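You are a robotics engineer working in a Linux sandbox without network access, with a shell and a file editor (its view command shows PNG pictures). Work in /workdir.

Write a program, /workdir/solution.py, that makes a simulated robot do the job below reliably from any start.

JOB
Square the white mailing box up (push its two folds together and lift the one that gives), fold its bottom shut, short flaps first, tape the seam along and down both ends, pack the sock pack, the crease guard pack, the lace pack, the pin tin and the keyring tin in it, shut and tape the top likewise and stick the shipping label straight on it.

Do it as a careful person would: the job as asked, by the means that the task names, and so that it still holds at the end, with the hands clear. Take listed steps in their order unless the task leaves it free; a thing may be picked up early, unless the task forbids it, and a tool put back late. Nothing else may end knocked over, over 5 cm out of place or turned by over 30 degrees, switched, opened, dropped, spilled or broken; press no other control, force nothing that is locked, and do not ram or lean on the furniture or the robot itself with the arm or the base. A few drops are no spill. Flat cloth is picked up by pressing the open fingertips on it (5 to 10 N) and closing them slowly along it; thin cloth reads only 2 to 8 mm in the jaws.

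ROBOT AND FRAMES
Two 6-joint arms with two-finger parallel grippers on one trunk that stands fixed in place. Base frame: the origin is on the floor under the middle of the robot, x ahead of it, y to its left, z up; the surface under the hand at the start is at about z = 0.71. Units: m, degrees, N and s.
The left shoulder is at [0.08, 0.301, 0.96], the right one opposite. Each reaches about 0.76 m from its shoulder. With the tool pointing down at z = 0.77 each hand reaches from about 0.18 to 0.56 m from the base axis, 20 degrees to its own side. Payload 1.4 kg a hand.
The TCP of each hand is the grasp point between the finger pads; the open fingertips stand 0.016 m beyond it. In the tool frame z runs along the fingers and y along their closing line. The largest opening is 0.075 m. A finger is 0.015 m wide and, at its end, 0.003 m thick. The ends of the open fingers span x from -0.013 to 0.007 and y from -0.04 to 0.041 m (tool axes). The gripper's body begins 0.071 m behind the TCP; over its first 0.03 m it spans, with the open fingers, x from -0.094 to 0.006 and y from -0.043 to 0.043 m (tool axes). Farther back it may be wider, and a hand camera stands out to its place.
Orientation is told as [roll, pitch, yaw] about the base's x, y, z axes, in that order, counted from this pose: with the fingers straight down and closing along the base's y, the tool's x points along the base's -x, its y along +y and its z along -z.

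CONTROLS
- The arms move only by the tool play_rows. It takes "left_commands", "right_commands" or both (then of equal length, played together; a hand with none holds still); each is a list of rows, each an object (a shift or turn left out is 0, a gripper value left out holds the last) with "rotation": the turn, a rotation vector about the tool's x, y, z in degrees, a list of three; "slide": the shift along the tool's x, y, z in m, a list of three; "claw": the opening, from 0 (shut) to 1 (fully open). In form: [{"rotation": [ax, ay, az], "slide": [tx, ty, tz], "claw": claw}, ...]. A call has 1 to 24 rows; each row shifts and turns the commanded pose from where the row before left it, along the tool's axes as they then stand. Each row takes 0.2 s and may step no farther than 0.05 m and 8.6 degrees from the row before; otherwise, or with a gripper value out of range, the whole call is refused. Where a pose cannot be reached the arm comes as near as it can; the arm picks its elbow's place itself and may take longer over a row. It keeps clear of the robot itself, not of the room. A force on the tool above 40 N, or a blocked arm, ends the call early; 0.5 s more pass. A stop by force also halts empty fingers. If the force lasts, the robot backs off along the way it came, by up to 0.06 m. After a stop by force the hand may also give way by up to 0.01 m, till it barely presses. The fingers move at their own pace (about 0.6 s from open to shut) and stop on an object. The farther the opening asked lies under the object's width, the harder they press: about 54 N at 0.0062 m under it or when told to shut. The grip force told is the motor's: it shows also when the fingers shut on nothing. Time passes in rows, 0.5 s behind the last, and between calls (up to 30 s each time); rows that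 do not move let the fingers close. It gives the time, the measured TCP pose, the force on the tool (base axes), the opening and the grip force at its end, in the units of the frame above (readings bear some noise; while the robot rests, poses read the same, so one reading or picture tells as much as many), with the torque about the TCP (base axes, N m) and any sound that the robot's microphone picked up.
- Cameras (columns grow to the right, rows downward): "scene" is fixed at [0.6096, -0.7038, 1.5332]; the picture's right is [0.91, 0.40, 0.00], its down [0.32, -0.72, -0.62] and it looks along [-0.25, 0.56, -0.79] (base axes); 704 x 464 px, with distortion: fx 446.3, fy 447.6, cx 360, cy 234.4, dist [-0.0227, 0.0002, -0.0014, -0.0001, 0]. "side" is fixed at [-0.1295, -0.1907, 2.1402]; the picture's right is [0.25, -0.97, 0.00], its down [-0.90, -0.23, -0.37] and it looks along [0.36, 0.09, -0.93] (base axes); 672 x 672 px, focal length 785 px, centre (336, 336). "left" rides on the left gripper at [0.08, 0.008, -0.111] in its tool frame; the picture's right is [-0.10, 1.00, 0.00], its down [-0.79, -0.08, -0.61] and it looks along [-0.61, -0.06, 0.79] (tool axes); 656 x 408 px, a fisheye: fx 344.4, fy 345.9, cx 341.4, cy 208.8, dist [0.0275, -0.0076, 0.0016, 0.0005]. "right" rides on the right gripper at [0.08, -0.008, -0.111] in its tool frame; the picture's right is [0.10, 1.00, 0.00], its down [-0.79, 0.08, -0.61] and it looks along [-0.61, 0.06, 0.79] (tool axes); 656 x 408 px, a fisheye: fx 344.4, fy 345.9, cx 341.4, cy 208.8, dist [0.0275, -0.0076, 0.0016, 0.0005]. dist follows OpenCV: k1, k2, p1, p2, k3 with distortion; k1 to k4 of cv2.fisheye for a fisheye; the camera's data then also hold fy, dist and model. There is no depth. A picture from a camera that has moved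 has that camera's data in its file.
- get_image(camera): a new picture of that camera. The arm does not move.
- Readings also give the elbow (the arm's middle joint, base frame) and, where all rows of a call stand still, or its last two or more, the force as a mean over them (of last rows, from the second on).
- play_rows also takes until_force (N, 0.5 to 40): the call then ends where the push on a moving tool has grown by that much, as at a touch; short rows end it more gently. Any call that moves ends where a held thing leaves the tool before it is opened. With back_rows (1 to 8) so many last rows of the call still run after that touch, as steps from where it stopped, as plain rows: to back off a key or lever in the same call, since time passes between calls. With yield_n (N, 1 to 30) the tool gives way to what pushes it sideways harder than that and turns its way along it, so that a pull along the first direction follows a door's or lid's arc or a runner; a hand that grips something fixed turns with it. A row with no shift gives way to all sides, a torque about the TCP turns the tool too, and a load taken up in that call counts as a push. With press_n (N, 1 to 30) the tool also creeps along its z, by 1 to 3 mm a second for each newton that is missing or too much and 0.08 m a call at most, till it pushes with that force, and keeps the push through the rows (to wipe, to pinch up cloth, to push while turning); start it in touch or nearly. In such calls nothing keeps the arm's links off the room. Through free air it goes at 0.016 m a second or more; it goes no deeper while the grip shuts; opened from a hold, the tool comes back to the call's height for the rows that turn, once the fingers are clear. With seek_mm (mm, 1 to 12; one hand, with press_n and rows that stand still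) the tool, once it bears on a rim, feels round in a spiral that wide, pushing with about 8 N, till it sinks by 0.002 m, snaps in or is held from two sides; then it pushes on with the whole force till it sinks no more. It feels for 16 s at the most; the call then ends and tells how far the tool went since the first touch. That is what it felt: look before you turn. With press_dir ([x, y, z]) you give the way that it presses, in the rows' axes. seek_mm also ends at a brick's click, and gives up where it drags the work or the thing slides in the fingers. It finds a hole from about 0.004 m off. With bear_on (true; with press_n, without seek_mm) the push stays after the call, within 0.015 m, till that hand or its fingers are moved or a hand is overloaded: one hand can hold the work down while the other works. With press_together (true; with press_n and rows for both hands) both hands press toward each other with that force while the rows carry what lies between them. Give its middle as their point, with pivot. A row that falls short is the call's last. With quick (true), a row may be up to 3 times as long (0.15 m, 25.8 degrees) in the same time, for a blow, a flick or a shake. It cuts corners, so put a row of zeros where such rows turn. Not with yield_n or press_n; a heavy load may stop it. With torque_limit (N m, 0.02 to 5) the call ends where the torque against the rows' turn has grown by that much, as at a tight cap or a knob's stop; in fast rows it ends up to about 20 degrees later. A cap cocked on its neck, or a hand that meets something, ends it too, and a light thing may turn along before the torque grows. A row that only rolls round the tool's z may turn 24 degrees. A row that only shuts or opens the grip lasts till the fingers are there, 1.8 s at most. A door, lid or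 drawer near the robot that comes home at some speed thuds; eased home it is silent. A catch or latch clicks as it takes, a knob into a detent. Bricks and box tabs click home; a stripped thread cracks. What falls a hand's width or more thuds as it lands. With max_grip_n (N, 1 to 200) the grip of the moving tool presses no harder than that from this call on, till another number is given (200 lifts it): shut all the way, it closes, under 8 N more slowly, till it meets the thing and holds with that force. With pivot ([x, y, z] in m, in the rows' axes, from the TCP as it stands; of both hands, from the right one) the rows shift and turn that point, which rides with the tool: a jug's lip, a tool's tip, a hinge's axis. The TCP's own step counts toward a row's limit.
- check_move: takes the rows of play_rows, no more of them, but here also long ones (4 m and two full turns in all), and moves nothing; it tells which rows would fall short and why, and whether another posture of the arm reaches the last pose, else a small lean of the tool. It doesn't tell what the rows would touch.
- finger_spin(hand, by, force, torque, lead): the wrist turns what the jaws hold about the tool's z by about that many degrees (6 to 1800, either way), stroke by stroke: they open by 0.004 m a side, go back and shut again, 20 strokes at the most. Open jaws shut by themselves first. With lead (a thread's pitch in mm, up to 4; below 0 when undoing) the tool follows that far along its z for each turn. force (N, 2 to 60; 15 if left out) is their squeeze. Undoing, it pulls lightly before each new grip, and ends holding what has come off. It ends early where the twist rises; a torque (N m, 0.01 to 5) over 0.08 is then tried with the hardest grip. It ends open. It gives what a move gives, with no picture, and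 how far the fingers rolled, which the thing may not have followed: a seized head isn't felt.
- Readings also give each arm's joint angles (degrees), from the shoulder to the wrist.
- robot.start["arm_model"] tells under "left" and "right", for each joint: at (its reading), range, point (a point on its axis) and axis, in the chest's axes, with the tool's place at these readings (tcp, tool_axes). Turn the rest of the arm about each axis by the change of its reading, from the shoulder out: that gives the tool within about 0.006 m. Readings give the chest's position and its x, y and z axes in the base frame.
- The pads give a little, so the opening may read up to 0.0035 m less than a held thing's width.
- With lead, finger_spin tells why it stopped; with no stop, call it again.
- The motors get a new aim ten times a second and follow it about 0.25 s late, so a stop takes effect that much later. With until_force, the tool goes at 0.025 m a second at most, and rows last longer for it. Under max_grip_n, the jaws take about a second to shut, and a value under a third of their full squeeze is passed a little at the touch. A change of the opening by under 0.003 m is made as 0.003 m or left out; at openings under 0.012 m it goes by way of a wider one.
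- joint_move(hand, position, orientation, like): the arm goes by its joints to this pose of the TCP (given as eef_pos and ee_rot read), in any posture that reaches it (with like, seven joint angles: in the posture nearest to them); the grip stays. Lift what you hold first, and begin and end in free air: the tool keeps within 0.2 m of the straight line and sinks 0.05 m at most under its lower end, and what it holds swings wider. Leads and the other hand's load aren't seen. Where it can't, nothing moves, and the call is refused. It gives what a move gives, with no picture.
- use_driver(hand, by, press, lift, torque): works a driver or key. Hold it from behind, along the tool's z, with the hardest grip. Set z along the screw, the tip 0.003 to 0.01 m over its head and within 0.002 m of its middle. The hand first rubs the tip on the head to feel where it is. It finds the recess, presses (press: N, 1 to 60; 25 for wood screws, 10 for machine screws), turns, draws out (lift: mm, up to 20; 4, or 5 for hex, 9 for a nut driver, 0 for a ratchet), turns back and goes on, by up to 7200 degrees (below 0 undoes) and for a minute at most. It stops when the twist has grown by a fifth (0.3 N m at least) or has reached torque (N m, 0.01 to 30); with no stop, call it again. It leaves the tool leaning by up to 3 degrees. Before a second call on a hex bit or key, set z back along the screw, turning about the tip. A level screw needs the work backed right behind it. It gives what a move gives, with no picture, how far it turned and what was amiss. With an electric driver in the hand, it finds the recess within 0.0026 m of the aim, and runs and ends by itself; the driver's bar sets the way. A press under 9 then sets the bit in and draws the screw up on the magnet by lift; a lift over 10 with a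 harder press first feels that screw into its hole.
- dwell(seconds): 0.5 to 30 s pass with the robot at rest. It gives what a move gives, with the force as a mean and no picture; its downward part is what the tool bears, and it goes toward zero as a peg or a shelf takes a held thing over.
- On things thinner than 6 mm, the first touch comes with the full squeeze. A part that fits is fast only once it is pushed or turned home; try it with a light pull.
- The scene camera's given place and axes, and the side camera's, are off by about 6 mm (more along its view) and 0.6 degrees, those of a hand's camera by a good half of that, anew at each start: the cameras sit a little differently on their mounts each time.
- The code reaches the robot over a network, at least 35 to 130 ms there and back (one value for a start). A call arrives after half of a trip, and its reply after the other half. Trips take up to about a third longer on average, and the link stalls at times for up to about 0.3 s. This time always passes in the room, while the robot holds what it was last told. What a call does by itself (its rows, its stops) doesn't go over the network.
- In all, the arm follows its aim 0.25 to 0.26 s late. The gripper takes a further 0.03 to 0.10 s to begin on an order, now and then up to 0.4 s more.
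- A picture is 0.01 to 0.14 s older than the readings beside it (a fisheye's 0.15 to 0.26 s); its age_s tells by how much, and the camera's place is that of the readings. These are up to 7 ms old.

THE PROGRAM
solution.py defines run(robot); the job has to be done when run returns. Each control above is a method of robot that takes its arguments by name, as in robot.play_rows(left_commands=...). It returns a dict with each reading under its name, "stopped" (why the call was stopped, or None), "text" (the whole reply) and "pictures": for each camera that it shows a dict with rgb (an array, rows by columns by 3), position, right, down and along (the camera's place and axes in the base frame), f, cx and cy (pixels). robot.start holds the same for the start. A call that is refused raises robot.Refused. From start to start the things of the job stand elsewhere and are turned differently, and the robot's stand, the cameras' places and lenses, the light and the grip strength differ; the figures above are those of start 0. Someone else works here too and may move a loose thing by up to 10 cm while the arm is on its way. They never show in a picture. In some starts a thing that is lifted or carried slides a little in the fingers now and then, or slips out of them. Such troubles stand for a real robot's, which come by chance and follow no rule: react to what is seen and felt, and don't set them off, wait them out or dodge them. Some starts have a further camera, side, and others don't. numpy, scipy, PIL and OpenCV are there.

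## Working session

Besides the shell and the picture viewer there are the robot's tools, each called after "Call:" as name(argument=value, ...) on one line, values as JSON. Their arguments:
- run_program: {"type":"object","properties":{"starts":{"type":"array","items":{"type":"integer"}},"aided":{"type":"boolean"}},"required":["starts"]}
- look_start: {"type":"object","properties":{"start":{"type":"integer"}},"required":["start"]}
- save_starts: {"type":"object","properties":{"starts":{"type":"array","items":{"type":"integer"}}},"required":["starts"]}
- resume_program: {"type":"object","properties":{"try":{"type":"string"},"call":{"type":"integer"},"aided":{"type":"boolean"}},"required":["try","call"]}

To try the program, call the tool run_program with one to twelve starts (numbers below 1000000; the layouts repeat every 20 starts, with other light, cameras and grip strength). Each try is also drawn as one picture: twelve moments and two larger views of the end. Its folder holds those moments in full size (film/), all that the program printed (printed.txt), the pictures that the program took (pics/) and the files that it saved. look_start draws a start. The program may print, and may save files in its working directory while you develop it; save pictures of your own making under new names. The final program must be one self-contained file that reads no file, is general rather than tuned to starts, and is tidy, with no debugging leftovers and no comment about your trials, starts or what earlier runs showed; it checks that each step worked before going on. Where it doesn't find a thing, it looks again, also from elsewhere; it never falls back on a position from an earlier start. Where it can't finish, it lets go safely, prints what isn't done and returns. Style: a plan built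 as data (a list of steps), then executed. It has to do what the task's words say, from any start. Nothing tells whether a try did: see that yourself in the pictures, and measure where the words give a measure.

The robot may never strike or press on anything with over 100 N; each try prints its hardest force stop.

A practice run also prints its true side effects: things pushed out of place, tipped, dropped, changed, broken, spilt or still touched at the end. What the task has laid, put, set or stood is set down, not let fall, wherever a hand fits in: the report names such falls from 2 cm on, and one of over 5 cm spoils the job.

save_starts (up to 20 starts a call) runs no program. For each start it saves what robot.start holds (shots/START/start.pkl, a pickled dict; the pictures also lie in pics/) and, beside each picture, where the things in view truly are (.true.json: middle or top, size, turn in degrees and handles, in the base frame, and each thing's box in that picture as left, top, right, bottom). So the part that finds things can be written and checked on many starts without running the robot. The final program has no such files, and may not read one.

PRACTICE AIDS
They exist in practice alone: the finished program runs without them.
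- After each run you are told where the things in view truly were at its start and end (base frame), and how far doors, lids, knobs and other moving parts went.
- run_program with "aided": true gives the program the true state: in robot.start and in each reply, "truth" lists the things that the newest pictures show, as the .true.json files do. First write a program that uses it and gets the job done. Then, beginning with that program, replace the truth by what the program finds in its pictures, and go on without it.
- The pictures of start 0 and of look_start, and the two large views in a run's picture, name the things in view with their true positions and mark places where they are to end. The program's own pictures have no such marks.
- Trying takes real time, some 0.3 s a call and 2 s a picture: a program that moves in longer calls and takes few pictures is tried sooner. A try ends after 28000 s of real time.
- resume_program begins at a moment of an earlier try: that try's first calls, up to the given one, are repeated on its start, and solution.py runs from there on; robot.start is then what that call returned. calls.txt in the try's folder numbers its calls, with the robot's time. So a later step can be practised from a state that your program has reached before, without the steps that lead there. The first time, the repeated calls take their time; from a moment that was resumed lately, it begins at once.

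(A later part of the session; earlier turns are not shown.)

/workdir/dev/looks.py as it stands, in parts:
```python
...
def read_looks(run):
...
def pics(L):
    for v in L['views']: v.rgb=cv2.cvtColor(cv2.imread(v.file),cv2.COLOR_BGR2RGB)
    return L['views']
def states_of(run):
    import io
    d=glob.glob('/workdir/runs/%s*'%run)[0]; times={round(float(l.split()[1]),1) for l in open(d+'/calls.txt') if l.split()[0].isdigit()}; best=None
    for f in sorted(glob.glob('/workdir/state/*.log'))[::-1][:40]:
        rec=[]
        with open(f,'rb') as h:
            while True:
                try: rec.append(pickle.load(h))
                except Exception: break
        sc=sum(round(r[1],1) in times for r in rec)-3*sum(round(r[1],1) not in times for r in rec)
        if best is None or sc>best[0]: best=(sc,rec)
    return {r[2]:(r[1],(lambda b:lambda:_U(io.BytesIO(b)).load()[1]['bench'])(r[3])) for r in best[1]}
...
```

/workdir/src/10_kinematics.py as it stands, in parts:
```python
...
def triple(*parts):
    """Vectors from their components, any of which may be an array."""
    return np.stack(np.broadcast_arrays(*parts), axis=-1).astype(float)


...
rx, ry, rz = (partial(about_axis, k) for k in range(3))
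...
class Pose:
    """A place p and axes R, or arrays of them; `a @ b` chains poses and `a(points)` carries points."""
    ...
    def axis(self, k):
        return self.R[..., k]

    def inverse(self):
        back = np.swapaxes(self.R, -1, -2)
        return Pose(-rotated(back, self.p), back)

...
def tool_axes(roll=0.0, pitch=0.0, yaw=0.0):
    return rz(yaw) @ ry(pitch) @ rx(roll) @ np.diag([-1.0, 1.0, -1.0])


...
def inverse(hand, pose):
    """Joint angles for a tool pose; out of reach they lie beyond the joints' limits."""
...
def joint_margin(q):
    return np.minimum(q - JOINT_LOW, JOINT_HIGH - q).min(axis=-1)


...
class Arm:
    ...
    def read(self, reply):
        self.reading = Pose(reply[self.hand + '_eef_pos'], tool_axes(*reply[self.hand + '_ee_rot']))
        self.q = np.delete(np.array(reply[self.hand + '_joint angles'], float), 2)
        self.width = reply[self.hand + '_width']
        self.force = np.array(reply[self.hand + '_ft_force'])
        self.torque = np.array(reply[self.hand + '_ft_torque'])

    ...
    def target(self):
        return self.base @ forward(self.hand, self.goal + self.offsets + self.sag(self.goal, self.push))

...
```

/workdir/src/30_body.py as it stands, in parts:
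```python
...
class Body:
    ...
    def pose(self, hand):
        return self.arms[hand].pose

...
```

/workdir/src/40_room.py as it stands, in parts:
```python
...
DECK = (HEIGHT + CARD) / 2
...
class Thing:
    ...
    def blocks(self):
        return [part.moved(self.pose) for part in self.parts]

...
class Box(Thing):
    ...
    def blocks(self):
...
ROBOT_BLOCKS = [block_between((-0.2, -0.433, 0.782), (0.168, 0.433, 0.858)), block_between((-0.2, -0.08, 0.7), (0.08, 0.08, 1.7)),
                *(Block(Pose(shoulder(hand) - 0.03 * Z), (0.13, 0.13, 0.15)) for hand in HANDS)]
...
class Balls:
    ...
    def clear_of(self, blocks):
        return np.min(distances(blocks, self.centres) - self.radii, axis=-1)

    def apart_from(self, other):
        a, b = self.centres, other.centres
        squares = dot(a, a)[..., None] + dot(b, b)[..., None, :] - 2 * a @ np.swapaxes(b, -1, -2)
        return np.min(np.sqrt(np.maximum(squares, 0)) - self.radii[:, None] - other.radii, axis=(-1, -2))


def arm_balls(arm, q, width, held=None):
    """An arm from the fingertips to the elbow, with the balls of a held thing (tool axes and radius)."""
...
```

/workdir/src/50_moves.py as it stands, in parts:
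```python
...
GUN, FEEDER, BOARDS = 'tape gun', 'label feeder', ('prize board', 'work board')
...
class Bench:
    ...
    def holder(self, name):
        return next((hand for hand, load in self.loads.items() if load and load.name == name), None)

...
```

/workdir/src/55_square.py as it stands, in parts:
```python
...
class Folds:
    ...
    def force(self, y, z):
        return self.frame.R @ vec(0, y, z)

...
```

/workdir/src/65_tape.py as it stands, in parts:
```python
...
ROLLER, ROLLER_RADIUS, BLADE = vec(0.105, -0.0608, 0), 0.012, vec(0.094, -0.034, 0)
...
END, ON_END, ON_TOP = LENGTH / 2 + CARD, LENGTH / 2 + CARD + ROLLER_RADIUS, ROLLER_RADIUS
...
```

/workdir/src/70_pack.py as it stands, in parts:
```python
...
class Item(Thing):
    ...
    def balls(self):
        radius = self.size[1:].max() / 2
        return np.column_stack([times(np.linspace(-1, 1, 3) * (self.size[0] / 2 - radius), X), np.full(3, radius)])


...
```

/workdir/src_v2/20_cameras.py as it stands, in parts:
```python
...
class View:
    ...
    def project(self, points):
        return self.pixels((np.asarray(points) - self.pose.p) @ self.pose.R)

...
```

```bash
cd /workdir && p(){ echo "## $1"; awk -v a=$2 -v z=$3 '$2=="leg" && $1>=a && $1<=z' runs/085_start$1/notes.txt | sed 's/ leg / /; s/None//; s/\. */ /g' | cut -c1-70 | paste -sd'|' | tr -s ' '; }; p 110 514 560; p 107 440 487; p 112 415 461; p 117 290 336; p 105 320 360; grep -n "tape the\|tape_the\|snap" runs/085_start101/printed.txt runs/085_start115/printed.txt runs/085_start106/printed.txt | cut -c14-160
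```

```text
## 110
514 -135 5 -16 3 29 0 5 0 [-139 6 -23 ] |515 -135 5 -16 3 29 3 5 0 [-138 6 -19 ] |516 -135 5 -14 3 29 4 5 0 [-137 5 -18 ] rip|517 -135 5 -5 32 4 5 0 [-134 -0 -17 ] |518 -135 5 -5 32 0 5 0 [-131 1 -19 ] |519 -137 5 12 38 0 0 [-140 -1 5 ] |520 -123 5 21 39 0 0 [-129 1 17 ] |521 -103 5 22 43 0 0 [-107 -2 20 ] |522 -103 5 12 43 0 -0 5 [-108 -0 11 ] |523 -103 5 12 44 0 -5 [-109 0 12 ] |524 -76 6 12 44 0 -5 [-84 3 12 ] rip|525 -49 7 12 44 0 -5 [-58 3 12 ] rip|526 -22 9 12 44 0 -5 [-28 1 13 ] rip|527 4 12 44 0 -5 [-2 -1 13 ] |528 30 9 12 44 0 -5 [27 -1 13 ] |529 57 8 12 44 0 -5 [52 1 13 ] snap|530 84 6 12 44 0 -5 [76 -0 13 ] |531 111 5 12 44 0 -5 [107 -3 13 ] |532 111 5 12 45 0 -0 5 [112 -5 11 ] |533 123 5 20 47 0 0 [124 -2 18 ] |534 143 5 4 52 0 0 [141 0 6 ] |535 143 5 -16 57 0 0 [143 0 -17 ] |536 135 5 -18 57 -0 5 0 [141 -6 -17 ] |537 135 5 -22 57 -4 8 0 [140 -0 -23 ] |538 135 5 -34 57 -4 8 0 [140 0 -33 ] |539 135 5 -46 57 -4 8 0 [140 -1 -47 ] |540 135 5 -48 49 -3 5 0 [139 -7 -46 ] |541 135 5 -48 42 -3 5 0 [139 -1 -46 ] |542 135 5 -48 36 -3 5 0 [142 -1 -45 ] |543 135 5 -48 31 -3 5 0 [143 -1 -47 ] |544 135 5 -48 31 0 0 [140 -0 -46 ] |545 165 5 -40 40 0 0 [167 11 -40 ] 
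## 107
444 -135 5 -20 2 26 0 5 0 [-140 6 -23 ] |445 -135 5 -20 2 26 3 5 0 [-139 5 -20 ] |446 -135 5 -18 2 26 4 5 0 [-137 3 -17 ] rip|447 -135 5 -5 29 4 5 0 [-135 -5 -10 ] |448 -135 5 -5 29 0 5 0 [-132 -2 -9 ] |449 -137 5 12 35 0 0 [-138 2 12 ] |450 -123 5 21 39 0 0 [-125 -3 27 ] |451 -103 5 22 43 0 0 [-104 -3 31 ] |452 -103 5 12 43 0 -0 5 [-102 5 16 ] |453 -103 5 12 44 0 -5 [-100 6 12 ] rip|454 -76 6 12 44 0 -5 [-75 4 12 ] rip|455 -49 7 12 44 0 -5 [-46 2 13 ] |456 -22 9 12 44 0 -5 [-20 -0 14 ] |457 4 12 44 0 -5 [ 9 -1 14 ] |458 30 9 12 44 0 -5 [35 1 14 ] snap, rip|459 57 8 12 44 0 -5 [65 -3 14 ] |460 84 6 12 44 0 -5 [92 -3 14 ] |461 111 5 12 44 0 -5 [119 -1 14 ] |462 111 5 12 45 0 -0 5 [125 -4 13 ] |463 123 5 20 47 0 0 [132 -4 26 ] |464 143 5 4 52 0 0 [156 -4 11 ] snap|465 143 5 -16 57 0 0 [158 -3 -12 ] |466 135 5 -18 57 -0 5 0 [150 -2 -11 ] |467 135 5 -22 57 -4 8 0 [141 -4 -4 ] |468 135 5 -34 57 -4 8 0 [105 18 22 ] |469 123 5 20 47 0 0 [127 -7 34 ] |470 143 5 4 52 0 0 [157 -1 10 ] |471 143 5 -16 57 0 0 [159 -2 -11 ] |472 135 5 -18 57 -0 5 0 [149 -1 -10 ] |473 135 5 -22 57 -4 8 0 [141 -1 -4 ] |474 135 5 -34 57 -4 8 0 [136 -7 -4 ] 
## 112
424 -135 5 -16 3 29 0 5 0 [-137 7 -20 ] |425 -135 5 -16 3 29 3 5 0 [-137 2 -12 ] |426 -135 5 -14 3 29 4 5 0 [-139 2 -11 ] rip|427 -135 5 -5 32 4 5 0 [-126 -13 -13 ] |428 -135 5 -5 32 0 5 0 [-129 -0 -13 ] |429 -137 5 12 38 0 0 [-136 9 6 ] |430 -123 5 21 39 0 0 [-125 2 17 ] |431 -103 5 22 43 0 0 [-103 1 19 ] |432 -103 5 12 43 0 -0 5 [-104 1 11 ] |433 -103 5 12 44 0 -5 [-107 -2 11 ] |434 -76 6 12 44 0 -5 [-79 -1 11 ] |435 -49 7 12 44 0 -5 [-51 -0 12 ] |436 -22 9 12 44 0 -5 [-26 0 12 ] |437 4 12 44 0 -5 [ 0 0 12 ] snap|438 30 9 12 44 0 -5 [27 1 12 ] |439 57 8 12 44 0 -5 [54 2 13 ] |440 84 6 12 44 0 -5 [80 1 13 ] |441 111 5 12 44 0 -5 [105 1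 13 ] |442 111 5 12 45 0 -0 5 [111 -2 11 ] |443 123 5 20 47 0 0 [126 -1 14 ] |444 143 5 4 52 0 0 [136 -1 10 ] |445 143 5 -16 57 0 0 [126 1 8 ] |446 123 5 20 47 0 0 [121 -2 22 ] |447 143 5 4 52 0 0 [136 1 10 ] |448 143 5 -16 57 0 0 [125 -1 8 ] 
## 117
297 -135 5 -15 30 0 5 0 [-141 3 -28 ] |298 -135 5 -15 30 3 5 0 [-140 0 -22 ] |299 -135 5 -13 30 4 5 0 [-139 0 -16 ] |300 -135 5 -10 30 5 2 0 [-134 -1 -10 ] rip|301 -135 5 -5 33 5 2 0 [-124 -7 -23 ] rip|302 -135 5 -5 33 0 5 0 [-127 1 -17 ] |303 -137 5 12 39 0 0 [-137 5 3 ] |304 -123 5 21 39 0 0 [-125 -0 13 ] |305 -103 5 22 43 0 0 [-101 4 16 ] |306 -103 5 12 43 0 -0 5 [-106 -1 10 ] |307 -103 5 12 44 0 -5 [-109 -2 12 ] rip|308 -76 6 12 44 0 -5 [-81 1 12 ] rip|309 -49 7 12 44 0 -5 [-56 1 12 ] rip|310 -22 9 12 44 0 -5 [-29 -0 13 ] rip|311 4 12 44 0 -5 [-4 2 13 ] |312 30 9 12 44 0 -5 [26 1 13 ] |313 57 8 12 44 0 -5 [51 -1 14 ] |314 84 6 12 44 0 -5 [77 0 13 ] snap|315 111 5 12 44 0 -5 [105 -1 14 ] |316 111 5 12 45 0 -0 5 [110 -3 12 ] |317 123 5 20 47 0 0 [125 0 15 ] |318 143 5 4 52 0 0 [139 -1 10 ] |319 143 5 -16 57 0 0 [125 1 8 ] |320 123 5 20 47 0 0 [119 -2 23 ] |321 143 5 4 52 0 0 [142 -2 8 ] |322 143 5 -16 57 0 0 [128 2 8 ] |323 135 5 -18 57 -0 5 0 [118 -1 8 ] 
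## 105
328 -135 5 -16 3 29 0 5 0 [-138 5 -17 ] |329 -135 5 -16 3 29 3 5 0 [-138 3 -17 ] |330 -135 5 -14 3 29 4 5 0 [-138 4 -13 ] rip|331 -135 5 -5 32 4 5 0 [-136 -0 -9 ] |332 -135 5 -5 32 0 5 0 [-134 0 -10 ] |333 -137 5 12 38 0 0 [-137 1 9 ] |334 -123 5 21 39 0 0 [-126 -3 23 ] |335 -103 5 22 43 0 0 [-105 2 22 ] |336 -103 5 12 43 0 -0 5 [-105 2 11 ] |337 -103 5 12 44 0 -5 [-107 2 14 ] rip|338 -76 6 12 44 0 -5 [-83 0 14 ] rip|339 -49 7 12 44 0 -5 [-55 1 14 ] rip|340 -22 9 12 44 0 -5 [-26 2 13 ] rip|341 4 12 44 0 -5 [-3 2 14 ] rip|342 30 9 12 44 0 -5 [23 1 13 ] rip|343 57 8 12 44 0 -5 [52 -1 14 ] rip|344 84 6 12 44 0 -5 [77 -1 13 ] rip|345 111 5 12 44 0 -5 [104 -1 14 ] rip|346 111 5 12 45 0 -0 5 [114 -10 12 ] |347 123 5 20 47 0 0 [126 -2 16 ] |348 143 5 4 52 0 0 [146 1 0 ] |349 143 5 -16 57 0 0 [146 -4 -21 ] |350 135 5 -18 57 -0 5 0 [139 -2 -20 ] |351 135 5 -22 57 -4 8 0 [138 -7 -19 ] rip|352 135 5 -34 57 -4 8 0 [138 3 -34 ] |353 135 5 -46 57 -4 8 0 [137 1 -44 ] rip|354 135 5 -48 49 -3 5 0 [136 -2 -43 ] |355 135 5 -48 42 -3 5 0 [135 -2 -45 ] snap|356 135 5 -48 42 0 0 [134 3 -44 ] |357 165 5 -40 40 0 0 [162 6 -39 ] 
t101/printed.txt:34:  !! 360 548.9 play_rows {'heard': 'snap'} None
t101/printed.txt:36:== MARK tape_the_bottom_seam#0 call 368 time 561.9 cpu 44
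t101/printed.txt:38:tape the bottom seam: the tape gun ran off the box
t101/printed.txt:39:  !! 415 644.3 play_rows {'heard': 'snap'} None
t101/printed.txt:41:== MARK tape_the_bottom_seam#1 call 419 time 645.9 cpu 49
t101/printed.txt:43:  !! 448 694.8 play_rows {'heard': 'snap'} None
t101/printed.txt:44:tape the bottom seam: the tape gun ran off the box
t101/printed.txt:46:== MARK tape_the_bottom_seam#2 call 471 time 728.2 cpu 54
t101/printed.txt:48:  !! 514 800.6 play_rows {'heard': 'snap'} None
t115/printed.txt:28:  !! 322 529.2 play_rows {'heard': 'snap'} None
t115/printed.txt:30:== MARK tape_the_bottom_seam#0 call 330 time 542.4 cpu 51
t115/printed.txt:32:  !! 375 619.3 play_rows {'heard': 'snap'} None
t106/printed.txt:24:  !! 299 500.0 play_rows {'heard': 'snap'} None
t106/printed.txt:26:== MARK tape_the_bottom_seam#0 call 307 time 510.3 cpu 50
t106/printed.txt:28:  !! 336 559.6 play_rows {'heard': 'snap, rip'} None
t106/printed.txt:29:  !! 352 586.7 play_rows {'heard': 'snap'} None
t106/printed.txt:66:  !! 783 1300.2 play_rows {'heard': 'snap'} None
t106/printed.txt:68:== MARK tape_the_top_seam#0 call 791 time 1311.7 cpu 127
t106/printed.txt:72:tape the top seam: a move was cut short (right hand out of reach, approached as far as the arm can: row 3 (row 3: the arm would
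t106/printed.txt:74:== MARK tape_the_top_seam#1 call 828 time 1370.6 cpu 134
t106/printed.txt:78:tape the top seam: a move was cut short (right hand out of reach, approached as far as the arm can: row 1 (row 1: the arm would
t106/printed.txt:89:== MARK tape_the_top_seam#2 call 954 time 1581.4 cpu 153
t106/printed.txt:91:  !! 995 1648.4 play_rows {'heard': 'snap'} None
```

```bash
cd /workdir; cat tools/mont.py | head -20; cat dev/env.py
```

```text
import sys, cv2, numpy as np
def mont(files, out, cols=3, scale=1.0, label=True):
    ims=[]
    for f in files:
        im=cv2.imread(f) if isinstance(f,str) else f
        if im is None: continue
        im=cv2.resize(im,None,fx=scale,fy=scale,interpolation=cv2.INTER_AREA if scale<1 else cv2.INTER_CUBIC)
        if label and isinstance(f,str): cv2.putText(im,'/'.join(f.split('/')[-3:]),(4,14),0,0.45,(0,255,255),1)
        ims.append(im)
    h=max(i.shape[0] for i in ims); w=max(i.shape[1] for i in ims)
    rows=(len(ims)+cols-1)//cols
    M=np.zeros((rows*h,cols*w,3),np.uint8)
    for k,i in enumerate(ims):
        M[(k//cols)*h:(k//cols)*h+i.shape[0],(k%cols)*w:(k%cols)*w+i.shape[1]]=i
    cv2.imwrite(out,M)
if __name__=='__main__':
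    mont(sys.argv[4:],sys.argv[1],int(sys.argv[2]),float(sys.argv[3]))
import glob,os
os.environ['OPENBLAS_NUM_THREADS']='1'
for _f in sorted(glob.glob('/workdir/src/*.py'))+['/workdir/dev/hooks.py']: exec(compile(open(_f).read(),_f,'exec'))
sys.path.insert(0,'/workdir/tools')
from mont import mont
```

```bash
cd /workdir && cat > /tmp/a2.py <<'E'
exec(open('/workdir/dev/looks.py').read())
def unfold(L,views=None,px=0.0006):
    """the box's top and both ends, laid flat, from each view"""
    box=L['true']; out=[]
    a=np.arange(-.2,.2,px); b=np.arange(-.06,.06,px); A,B=np.meshgrid(a,b)
    over=np.maximum(np.abs(A)-END,0)
    P=box.pose(np.stack([np.clip(A,-END,END),B,DECK-over],-1))
    for v in pics(L)[:2]:
        uv=v.project(P).astype(np.float32); im=cv2.remap(v.rgb,uv[...,0],uv[...,1],cv2.INTER_LINEAR)
        out.append(im)
    h=out[0].shape[1]//2
    im=np.hstack([out[1][:,:h],out[0][:,h:]]) if L['views'][0].name=='left' else out[0]
    cv2.line(im,(0,im.shape[0]//2),(im.shape[1],im.shape[0]//2),(0,0,255),1)
    return im
rows=[]
for s,ks in ((110,[0]),(107,[0]),(112,[0]),(117,[1]),(106,[0]),(101,[0,1]),(105,[0])):
    LL=[L for L in read_looks('085_start%d'%s) if L['kind']=='find' and L['name']=='box' and 'seam' in L['aim']]
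    for k in ks:
        im=np.ascontiguousarray(unfold(LL[k])); cv2.putText(im,'%d #%d'%(s,k),(5,15),0,.5,(0,255,0),2); rows.append(im)
im=np.vstack([np.hstack(rows[i:i+2]) for i in range(0,8,2)])
cv2.imwrite('/tmp/v.png',cv2.cvtColor(im,cv2.COLOR_RGB2BGR))
E
python3 /tmp/a2.py
```

```text
(no output)
```

View /tmp/v.png

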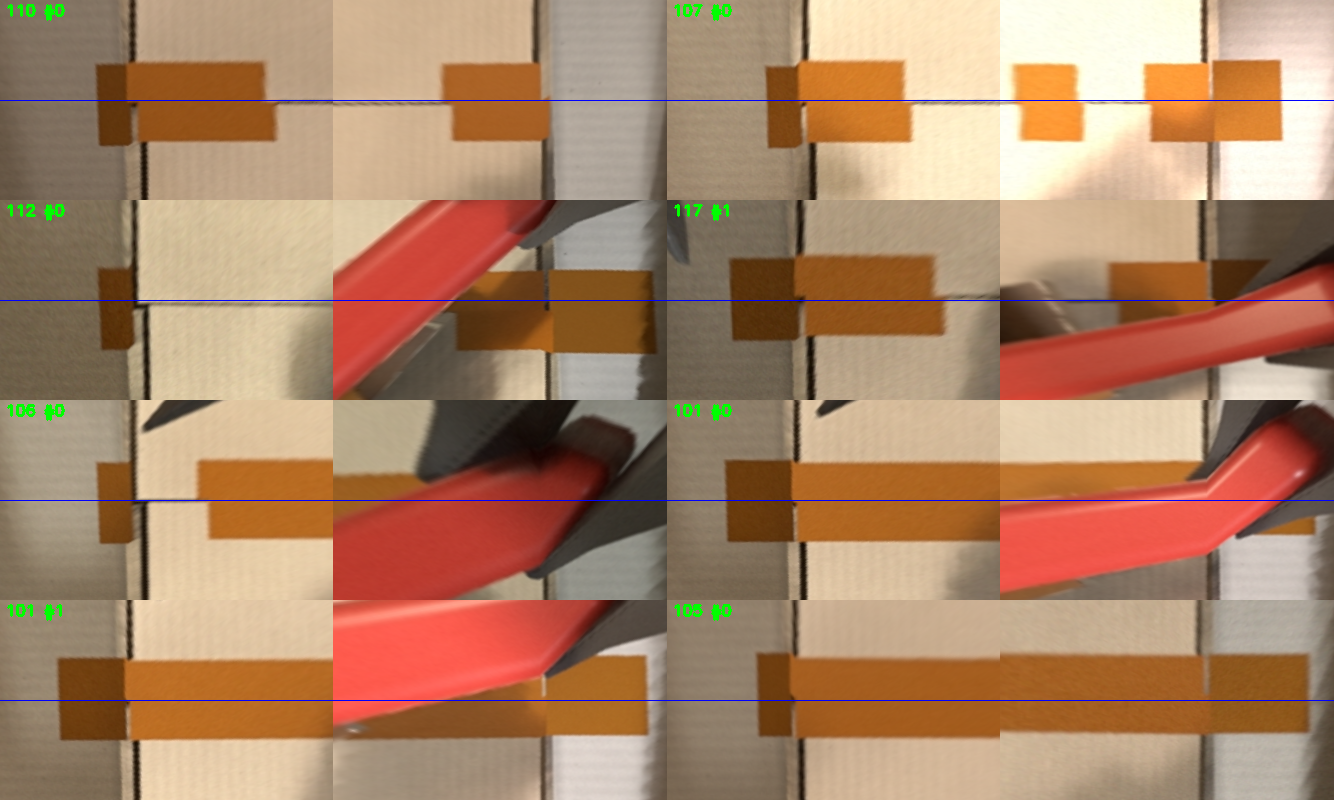

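```bash
cd /workdir && cat > /tmp/a3.py <<'E'
exec(open('/workdir/dev/looks.py').read())
best=[]
for s in (101,105,106,110,112,115):
    LL=read_looks('085_start%d'%s); foot=LL[0]['true']['leaflet'].pose@Pose(R=ry(32))
    for L in LL:
        for v in L['views']:
            if v.name=='scene': continue
            c=foot(np.array([[0,y,z] for y in(-.2,0,.2) for z in (.02,.15,.28)])); uv=v.project(c)
            ins=((uv>0)&(uv<(656,300))).all(axis=1).mean(); d=np.linalg.norm(v.pose.p-c[4]); cosv=(v.pose.p-c[4])@-foot.axis(0)/d
            best.append((ins**3*cosv/d,s,v,foot))
best.sort(key=lambda t:-t[0]); rows=[]
for sc,s,v,foot in best[:30:14][:2]:
    rgb=cv2.imread(v.file); A,B=np.meshgrid(np.arange(.23,-.23,-.0007),np.arange(.32,-.01,-.0007)); uv=v.project(foot(np.stack([0*A,A,B],-1))).astype(np.float32)
    rows.append(cv2.remap(rgb,uv[...,0],uv[...,1],cv2.INTER_CUBIC)); print(sc,s,v.file)
cv2.imwrite('/tmp/v.png',np.hstack(rows))
E
python3 /tmp/a3.py
```

```text
1.8146037157914563 106 /workdir/runs/085_start106/pics/838_left.png
1.394471027691035 101 /workdir/runs/085_start101/pics/514_left.png
```

View /tmp/v.png

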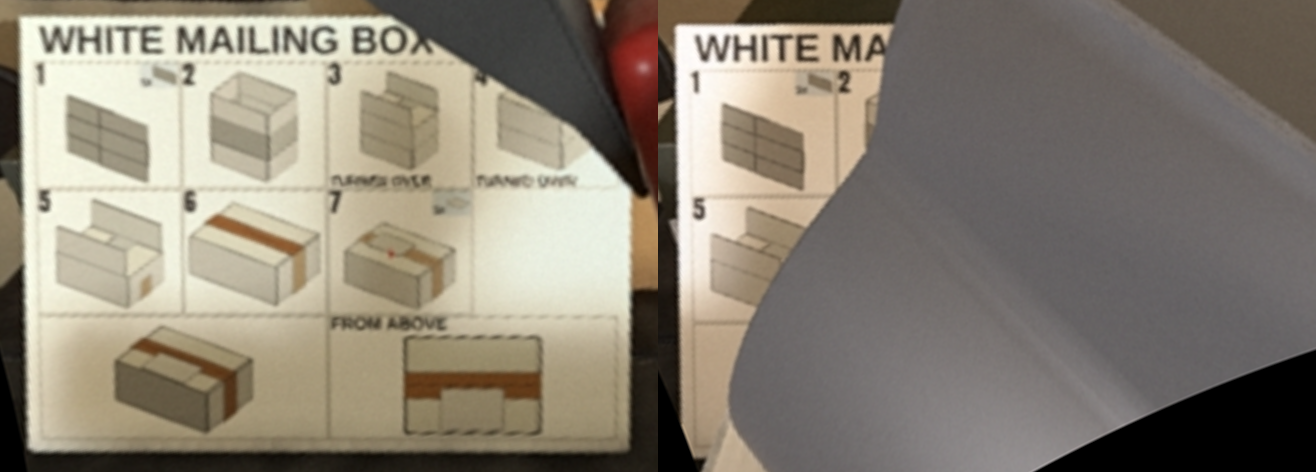

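```bash
cd /workdir && cat > /tmp/a4.py <<'E'
exec(open('/workdir/dev/looks.py').read())
best=[]
for s in (101,105,106,115):
    LL=read_looks('085_start%d'%s)
    for L in LL:
        if L['name']!=GUN and L['kind']!='survey' or L['time']>450: continue
        g=LL[0]['true'][GUN].pose
        for v in L['views']:
            if v.name!='right': continue
            c=g(np.array([[x,y,0] for x in(-.1,.12) for y in (-.07,.05)])); uv=v.project(c)
            ins=((uv>0)&(uv<(656,290))).all(axis=1).mean(); e=v.pose.p-g((.05,-.05,0)); d=np.linalg.norm(e)
            best.append((ins**3*(e[2]/d)**4/d,s,v,g))
best.sort(key=lambda t:-t[0]); rows=[]
for (sc,s,v,g),z in ((best[0],.027),(best[2],0.027)):
    rgb=cv2.imread(v.file); px=.0005; A,B=np.meshgrid(np.arange(-.2,.14,px),np.arange(.07,-.1,-px)); uv=v.project(g(np.stack([A,B,z+0*A],-1))).astype(np.float32)
    im=cv2.remap(rgb,uv[...,0],uv[...,1],cv2.INTER_CUBIC); print(sc,s,v.file,g.inverse()(v.pose.p))
    f=lambda p:(int((p[0]+.2)/px),int((.07-p[1])/px))
    cv2.circle(im,f(ROLLER),int(.012/px),(0,255,0),1); cv2.circle(im,f(0*Z),int(.053/px),(0,255,0),1)
    for x in np.arange(-.2,.14,.02): cv2.line(im,f((x,-.1)),f((x,-.095)),(0,255,255)); cv2.putText(im,'%d'%round(x*1000),f((x-.005,-.09)),0,.33,(0,255,255))
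    for y in np.arange(-.08,.07,.02): cv2.line(im,f((.135,y)),f((.14,y)),(0,255,255)); cv2.putText(im,'%d'%round(y*1000),f((.122,y)),0,.33,(0,255,255))
    rows.append(im)
cv2.imwrite('/tmp/v.png',np.hstack(rows))
E
python3 /tmp/a4.py
```

```text
1.400270958798257 101 /workdir/runs/085_start101/pics/015_right.png [-0.046  0.112  0.279]
1.151515776846314 101 /workdir/runs/085_start101/pics/008_right.png [-0.041 -0.057  0.289]
```

View /tmp/v.png

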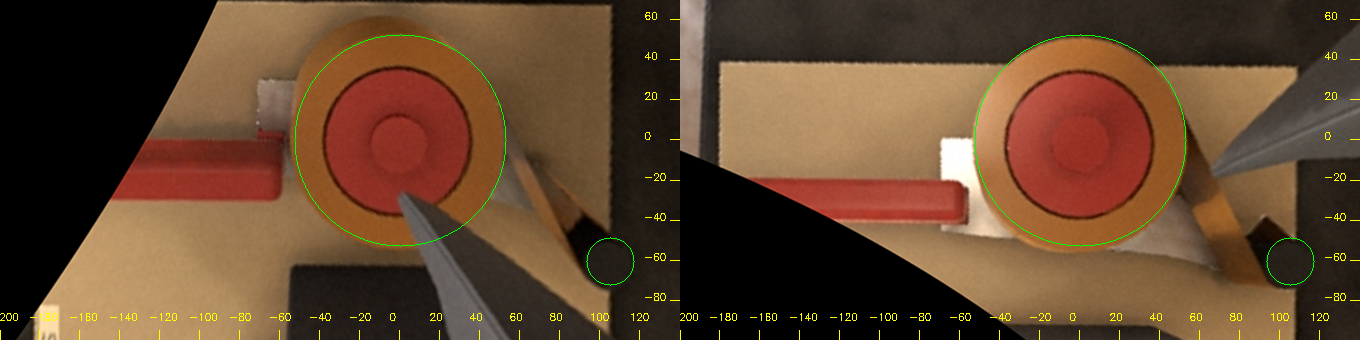

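```bash
cd /workdir
grep -n "def work_spot" -A32 src/60_box.py; grep -n "def arm_balls" -B3 -A30 src/40_room.py; grep -n "^ROBOT_BLOCKS" -A3 src/40_room.py; grep -n "^LENGTH\|^DECK\|^TABLE\|^CARD\|^FLAP\|WIDTH.*=" src/40_room.py
```

```text
81:def work_spot(bench, box):
82-    """Where the box stands best when it is this way up, as the pose of its footprint.
83-
84-    Bottom up it stands so high that the tape gun reaches both its ends only along one line."""
85-    edge, leaflet = bench.things['table'].pose.p[0], bench.things['leaflet'].pose.p[0]
86-    middle = np.mean([bench.things[name].pose.p[1] for name in BOARDS])
87-    x = min(max(0.365, edge + 0.105), leaflet - (0.15 if box.top[0] > 0.7 else 0.105))
88-    y = 0.8 * (x - 0.42) if box.top[2] < -0.7 else np.clip(middle + 0.07, -0.02, 0.02)
89-    return Pose((x, y, TABLE), rz(90 + heading(vec(x - 0.06, y)) / 2 + 4 * (box.top[2] < -0.7)))
90-
91-
92-def box_is_placed(bench):
93-    return is_near(bench.box.pose, work_spot(bench, bench.box), 0.022, 7)
94-
95-
96-def shift_box(bench):
97-    spot, start = work_spot(bench, bench.box), bench.box.pose
98-    goal = resting(bench.box, spot.p, spot.R @ rz(-heading(start.axis(0))) @ start.R)
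99-    Carry(bench, goal, goal, 50, 0.025).run(bench)
100-
101-
102-def roll_box(bench):
103-    """Tip the box over by a quarter turn, away from the robot; or first shift it, if the hands have no room for that."""
104-    start = bench.box.pose
105-    rolled = rx(90) @ rz(-heading(start.axis(0))) @ start.R
106-    spot = work_spot(bench, bench.box.at(Pose(R=rz(90) @ rolled)))
107-    goal = resting(bench.box, spot.p, spot.R @ rolled)
108-    depth = WIDTH / 2 + CARD if abs(rolled[2, 2]) > 0.7 else HEIGHT / 2 + FLAP
109-    tilted = goal.turned(turn(-(8 if goal.p[2] > start.p[2] else 20) * spot.axis(0)), spot(depth * Y))
110-    carry = Carry(bench, tilted, goal, FIRM_LEAN, 0.039)
111-    if carry.margin > 0.1 or box_is_placed(bench):
112-        carry.run(bench)
113-    else:
140-        return np.min(np.sqrt(np.maximum(squares, 0)) - self.radii[:, None] - other.radii, axis=(-1, -2))
141-
142-
143:def arm_balls(arm, q, width, held=None):
144-    """An arm from the fingertips to the elbow, with the balls of a held thing (tool axes and radius)."""
145-    tool, points, axes = chain(arm.hand, q + arm.offsets)
146-    fingers = np.repeat(FINGER_BALLS + (0, width / 2, 0, 0), 2, axis=0)
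147-    fingers[::2, 1] *= -1
148-    hand = np.vstack([fingers, HAND_BALLS] + ([] if held is None else [held]))
149-    elbow, wrist, neck = (points[..., k:k + 1, :] for k in (2, 3, 4))
150-    centres = np.concatenate([hand[:, :3] @ np.swapaxes(tool.R, -1, -2) + tool.p[..., None, :],
151-                              neck + 0.066 * SIDE[arm.hand] * axes[..., 4:5, :], (neck + wrist) / 2,
152-                              wrist + np.linspace(0, 1, 6)[:, None] * (elbow - wrist)], axis=-2)
153-    return Balls(centres @ arm.base.R.T + arm.base.p, np.concatenate([hand[:, 3], [0.04, 0.04], np.full(6, 0.046)]))
154-
155-
156-def touching(point, inward, R, width=0.0):
157-    """The tool pose whose fingertips, centred on a point of a surface, just touch that surface."""
158-    reach = 0.01 * np.abs(dot(R[..., 0], inward)) + (width / 2 + 0.003) * np.abs(dot(R[..., 1], inward))
159-    return Pose(point - rotated(R, TIP) - times(reach, inward), R)
160-
161-
162-def search(score, low, high, count=500, rounds=7):
163-    """The parameters between low and high with the best score, and that score. score takes rows of parameters."""
164-    random = np.random.default_rng(0)
165-    low, high = np.array(low, float), np.array(high, float)
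166-    tried = random.uniform(low, high, (3 * count, len(low)))
167-    scores = score(tried)
168-    for k in range(rounds):
169-        best = np.argsort(-scores)[:max(3, 24 >> k)]
170-        fresh = tried[random.choice(best, count)] + random.normal(size=(count, len(low))) * (high - low) * 0.12 * 0.68 ** k
171-        fresh = np.clip(fresh, low, high)
172-        tried, scores = np.vstack([tried[best], fresh]), np.concatenate([scores[best], score(fresh)])
173-    return tried[np.argmax(scores)], scores.max()
110:ROBOT_BLOCKS = [block_between((-0.2, -0.433, 0.782), (0.168, 0.433, 0.858)), block_between((-0.2, -0.08, 0.7), (0.08, 0.08, 1.7)),
111-                *(Block(Pose(shoulder(hand) - 0.03 * Z), (0.13, 0.13, 0.15)) for hand in HANDS)]
112-# Balls that fill the hand, as x, y, z in the tool's axes and a radius; a finger's y counts from its pad.
113-FINGER_BALLS = np.array([(-0.009, 0.001, 0.012, 0.004), (0.003, 0.001, 0.012, 0.004), (-0.014, 0.005, -0.006, 0.006),
5:CARD = 0.0035
6:LENGTH, WIDTH, HEIGHT, FLAP = 0.24, 0.17, 0.101, 0.0865
9:DECK = (HEIGHT + CARD) / 2
```

```bash
cd /workdir && cat > dev/t20.py <<'E'
exec(open('/workdir/dev/env.py').read())
def hand_pose(box,grip,along,up,lead):
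    axes=np.column_stack([-Z,-X,Y])@rz(lead)
    return box@Pose(triple(along,0,DECK+up),axes)@Pose(-ROLLER)@grip
class A: hand='left'; offsets=np.zeros(6); base=Pose()
def margins(box,grip,legs):
    q=inverse('left',hand_pose(box,grip,*np.transpose(legs)))
    return joint_margin(q), arm_balls(A,q,.022).clear_of(ROBOT_BLOCKS)*1000
R=lambda l:[(-ON_END-.015,-.05,l),(-ON_END,-.05,l),(-ON_END,-.005,l+6),(-ON_END,.015,l+16)]
Lf=[(END,.02,47),(ON_END+.008,-.016,57),(ON_END,-.05,57),(ON_END,-.05,40),(ON_END+.03,-.04,40),(0,.012,44)]
for z in (.846,.762):
  for beta,gx in ((60,-.17),(60,-.14),(50,-.17),(40,-.17),(40,-.14),(30,-.17),(30,-.14),(20,-.16)):
    grip=Pose((gx,-.028,0),tool_axes(0,-beta,0)@rz(180)); line=''
    for x in (.335,.365,.415):
        best=(-99,)
        for y in np.arange(-.08,.05,.01):
            for yaw in range(70,115,5):
                box=Pose((x,y,z),rz(yaw)); (a,b),(c,d)=margins(box,grip,R(13)),margins(box,grip,Lf)
                m=min(a.min(),c.min(),b.min()-10,d.min()-10)
                if m>best[0]: best=(m,y,yaw,a.min(),c.min(),min(b.min(),d.min()))
        line+=' | x%.3f m%3.0f y%5.2f yaw%4d R%3.0f L%3.0f c%3.0f'%(x,*best)
    print(z,beta,gx,line)
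E
python3 dev/t20.py
```

```text
0.846 60 -0.17  | x0.335 m-21 y 0.04 yaw  80 R-13 L-21 c 58 | x0.365 m-27 y 0.04 yaw  80 R-27 L-22 c 77 | x0.415 m-43 y 0.04 yaw  80 R-43 L-42 c108
0.846 60 -0.14  | x0.335 m -1 y 0.04 yaw  90 R -1 L -1 c 58 | x0.365 m -7 y 0.03 yaw  80 R -7 L -5 c 67 | x0.415 m-31 y 0.04 yaw  80 R-31 L-11 c102
0.846 50 -0.17  | x0.335 m  8 y 0.01 yaw  80 R  8 L  9 c 38 | x0.365 m  8 y 0.04 yaw  85 R  9 L  8 c 59 | x0.415 m -8 y 0.03 yaw  75 R -8 L -6 c 75
0.846 40 -0.17  | x0.335 m 19 y 0.01 yaw  85 R 20 L 19 c 30 | x0.365 m 22 y-0.01 yaw  80 R 22 L 22 c 35 | x0.415 m 22 y 0.03 yaw  85 R 23 L 22 c 66
0.846 40 -0.14  | x0.335 m 20 y 0.02 yaw  90 R 25 L 20 c 33 | x0.365 m 25 y-0.01 yaw  85 R 25 L 25 c 35 | x0.415 m 26 y 0.01 yaw  85 R 26 L 26 c 60
0.846 30 -0.17  | x0.335 m 15 y 0.04 yaw  90 R 34 L 17 c 25 | x0.365 m 23 y 0.01 yaw  90 R 32 L 24 c 33 | x0.415 m 29 y-0.04 yaw  75 R 32 L 29 c 40
0.846 30 -0.14  | x0.335 m 14 y 0.04 yaw  95 R 34 L 19 c 24 | x0.365 m 25 y 0.03 yaw  95 R 36 L 25 c 38 | x0.415 m 33 y-0.01 yaw  85 R 38 L 33 c 45
0.846 20 -0.16  | x0.335 m  6 y 0.04 yaw  95 R 25 L 19 c 16 | x0.365 m 20 y 0.04 yaw  90 R 32 L 26 c 30 | x0.415 m 34 y 0.02 yaw  85 R 40 L 34 c 44
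0.762 60 -0.17  | x0.335 m 17 y-0.02 yaw  80 R 17 L 17 c 45 | x0.365 m 17 y 0.02 yaw  90 R 17 L 17 c 66 | x0.415 m 14 y 0.04 yaw  90 R 14 L 17 c 89
0.762 60 -0.14  | x0.335 m 25 y-0.00 yaw  85 R 26 L 25 c 47 | x0.365 m 25 y 0.03 yaw  90 R 26 L 25 c 69 | x0.415 m 24 y 0.03 yaw  85 R 24 L 24 c 81
0.762 50 -0.17  | x0.335 m 22 y-0.02 yaw  90 R 22 L 22 c 36 | x0.365 m 24 y-0.06 yaw  75 R 24 L 24 c 35 | x0.415 m 24 y 0.01 yaw  90 R 25 L 24 c 70
0.762 40 -0.17  | x0.335 m 20 y-0.00 yaw  90 R 37 L 20 c 30 | x0.365 m 25 y-0.03 yaw  90 R 33 L 25 c 36 | x0.415 m 28 y-0.02 yaw  90 R 30 L 28 c 54
0.762 40 -0.14  | x0.335 m 20 y 0.02 yaw  90 R 46 L 20 c 30 | x0.365 m 25 y-0.01 yaw  85 R 48 L 25 c 35 | x0.415 m 32 y-0.04 yaw  85 R 35 L 32 c 47
0.762 30 -0.17  | x0.335 m 17 y 0.04 yaw  90 R 38 L 17 c 27 | x0.365 m 22 y 0.02 yaw  90 R 40 L 22 c 33 | x0.415 m 32 y-0.03 yaw  85 R 46 L 33 c 42
0.762 30 -0.14  | x0.335 m 14 y 0.04 yaw  90 R 38 L 19 c 24 | x0.365 m 23 y 0.03 yaw  85 R 44 L 23 c 33 | x0.415 m 32 y-0.02 yaw  80 R 50 L 32 c 43
0.762 20 -0.16  | x0.335 m  2 y 0.04 yaw  80 R 36 L 21 c 12 | x0.365 m 18 y 0.04 yaw  75 R 44 L 23 c 28 | x0.415 m 32 y 0.01 yaw  80 R 44 L 33 c 42
```

```bash
cd /workdir
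sed -n 113,122p src/40_room.py; sed -i 's/\[::-1\]\[:40\]/[::-1][:14]/' dev/looks.py; cat > /tmp/a5.py <<'E'
exec(open('/workdir/dev/looks.py').read())
S=states_of('085_start107')
for n in list(range(620,640))+list(range(783,792)):
    if n in S:
        b=S[n][1](); a=b.body.arms['right']; B=b.balls('right',a.q)
        near=sorted((round(float(B.clear_of(t.blocks()))*1000),k) for k,t in b.things.items() if not b.holder(k))[:2]
        print(n,S[n][0],'at',a.pose.p,'goal',a.target.p,'q',a.q.round(),'F',a.force.round(),'robot %d'%(B.clear_of(ROBOT_BLOCKS)*1000),'other %d'%(B.apart_from(b.balls('left'))*1000),near,b.holder(GUN))
E
python3 /tmp/a5.py | awk 'NR%2==1||/^62[45]|^78[45]/'; grep -n "175\|passed its" runs/085_start107/calls.txt runs/085_start107/printed.txt | cut -c1-200 | head -5; grep -n meet runs/085_start107/notes.txt
```

```text
FINGER_BALLS = np.array([(-0.009, 0.001, 0.012, 0.004), (0.003, 0.001, 0.012, 0.004), (-0.014, 0.005, -0.006, 0.006),
                         (0.002, 0.005, -0.006, 0.006), (-0.027, 0.01, -0.03, 0.01), (-0.002, 0.01, -0.03, 0.01),
                         (-0.073, 0.017, -0.06, 0.014), (-0.04, 0.017, -0.06, 0.014), (-0.006, 0.017, -0.06, 0.014)])
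HAND_BALLS = np.array([(x, y, -0.085, 0.016) for x in (-0.08, -0.044, -0.008) for y in (-0.03, 0.03)]
                      + [(-0.044, 0, z, 0.033) for z in (-0.11, -0.14, -0.175)] + [(0.025, 0, -0.11, 0.012), (0.08, 0, -0.111, 0.023)])
TIP_BALLS = 8


class Balls:
    """Balls that fill a thing: their centres, for one or many of its poses, and their radii."""
620 1026.7 at [ 0.445 -0.493  0.797] goal [ 0.452 -0.494  0.804] q [-23.  61.  56.  68.  94. -26.] F [ 2. -1.  0.] robot 158 other 485 [(25, 'tape gun'), (37, 'label feeder')] None
622 1030.2 at [ 0.457 -0.497  0.763] goal [ 0.442 -0.494  0.745] q [-24.  62.  61.  58.  93. -26.] F [ 5. -2.  8.] robot 158 other 487 [(5, 'tape gun'), (17, 'label feeder')] None
624 1035.4 at [ 0.448 -0.492  0.83 ] goal [ 0.442 -0.494  0.835] q [-24.  57.  55.  71.  93. -26.] F [ 0.  1. -6.] robot 156 other 660 [(49, 'label feeder'), (92, 'work board')] right
625 1044.0 at [ 0.447 -0.493  0.832] goal [0.454 0.191 1.055] q [-24.  57.  55.  71.  93. -26.] F [ 3. -0. -5.] robot 156 other 660 [(51, 'label feeder'), (94, 'work board')] right
626 1045.1 at [0.49  0.16  1.038] goal [0.454 0.191 1.055] q [ 38.  34.  86. -18.  65.  95.] F [ 1.  0. -2.] robot 127 other 246 [(106, 'box'), (138, 'leaflet')] right
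628 1047.3 at [0.483 0.156 1.015] goal [0.487 0.159 1.028] q [ 38.  34.  86. -12.  65.  96.] F [-0.  0. -3.] robot 127 other 245 [(85, 'box'), (133, 'leaflet')] right
630 1049.8 at [0.486 0.157 1.021] goal [0.487 0.159 1.028] q [ 38.  34.  86. -14.  65.  95.] F [ 0. -0. -5.] robot 127 other 245 [(91, 'box'), (133, 'leaflet')] right
632 1052.6 at [0.457 0.194 1.042] goal [0.454 0.191 1.055] q [ 43.  35.  87. -22.  67.  97.] F [ 6.  4. -4.] robot 113 other 202 [(106, 'box'), (162, 'leaflet')] right
634 1055.0 at [0.456 0.19  1.054] goal [0.454 0.191 1.055] q [ 42.  33.  87. -23.  66.  97.] F [ 5.  5. -4.] robot 114 other 203 [(116, 'box'), (168, 'leaflet')] right
636 1057.9 at [0.452 0.189 1.038] goal [0.454 0.191 1.055] q [ 43.  34.  88. -20.  66.  97.] F [-0. -0. -2.] robot 113 other 202 [(101, 'box'), (164, 'leaflet')] right
638 1060.7 at [0.445 0.186 1.016] goal [0.449 0.189 1.032] q [ 43.  34.  88. -16.  66.  97.] F [ 0.  0. -2.] robot 113 other 205 [(77, 'box'), (158, 'leaflet')] right
783 1320.6 at [ 0.44  -0.491  0.751] goal [ 0.442 -0.49   0.835] q [-24.  63.  64.  58.  95. -26.] F [-1.  1.  8.] robot 158 other 470 [(10, 'work board'), (16, 'table')] right
784 1323.6 at [ 0.442 -0.492  0.825] goal [ 0.442 -0.49   0.835] q [-24.  57.  58.  70.  94. -26.] F [ 0.  0. -7.] robot 156 other 659 [(42, 'label feeder'), (84, 'work board')] right
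785 1332.0 at [ 0.441 -0.494  0.826] goal [0.454 0.191 1.055] q [-24.  57.  58.  70.  94. -26.] F [ 1.  0. -6.] robot 156 other 659 [(43, 'label feeder'), (85, 'work board')] right
787 1334.0 at [0.492 0.158 1.018] goal [0.492 0.158 1.018] q [ 38.  36.  86. -16.  66.  95.] F [-1. -1. -3.] robot 128 other 244 [(89, 'box'), (128, 'leaflet')] right
789 1337.0 at [0.49  0.157 1.01 ] goal [0.492 0.158 1.018] q [ 38.  36.  86. -14.  66.  95.] F [-0. -1. -4.] robot 128 other 243 [(81, 'box'), (126, 'leaflet')] right
791 1340.0 at [0.491 0.156 1.011] goal [0.454 0.191 1.055] q [ 38.  36.  86. -14.  66.  95.] F [-1. -1. -5.] robot 128 other 243 [(84, 'box'), (127, 'leaflet')] right
runs/085_start107/calls.txt:175:175 266.7 s play_rows
runs/085_start107/printed.txt:31:  !! 251 400.5 dwell {'stopped (right hand)': 'the force on the tool passed its limit at 40 N (the readings are from after the stop); the commanded pose is now the mea
runs/085_start107/printed.txt:37:  !! 301 480.6 play_rows {'stopped in row 3 (right hand)': 'the force on the tool passed its limit at 175 N (the readings are from after the stop); the commanded pose 
88:363 meet [  0.6    -0.229   1.012 -70.725  12.808  71.578] 1.016
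188:551 meet [  0.542   0.136   1.061 -36.636  11.518  73.92 ] 0.9892
200:624 meet [  0.542   0.136   1.061 -36.636  11.518  73.92 ] 0.9892
201:630 meet [  0.542   0.136   1.061 -36.636  11.518  73.92 ] 0.9892
213:689 meet [  0.542   0.136   1.061 -36.636  11.518  73.92 ] 0.9892
230:784 meet [  0.542   0.136   1.061 -36.636  11.518  73.92 ] 0.9892
231:790 meet [  0.542   0.136   1.061 -36.636  11.518  73.92 ] 0.9892
232:796 meet [  0.542   0.136   1.061 -36.636  11.518  73.92 ] 0.9892
233:802 meet [  0.542   0.136   1.061 -36.636  11.518  73.92 ] 0.9892
```

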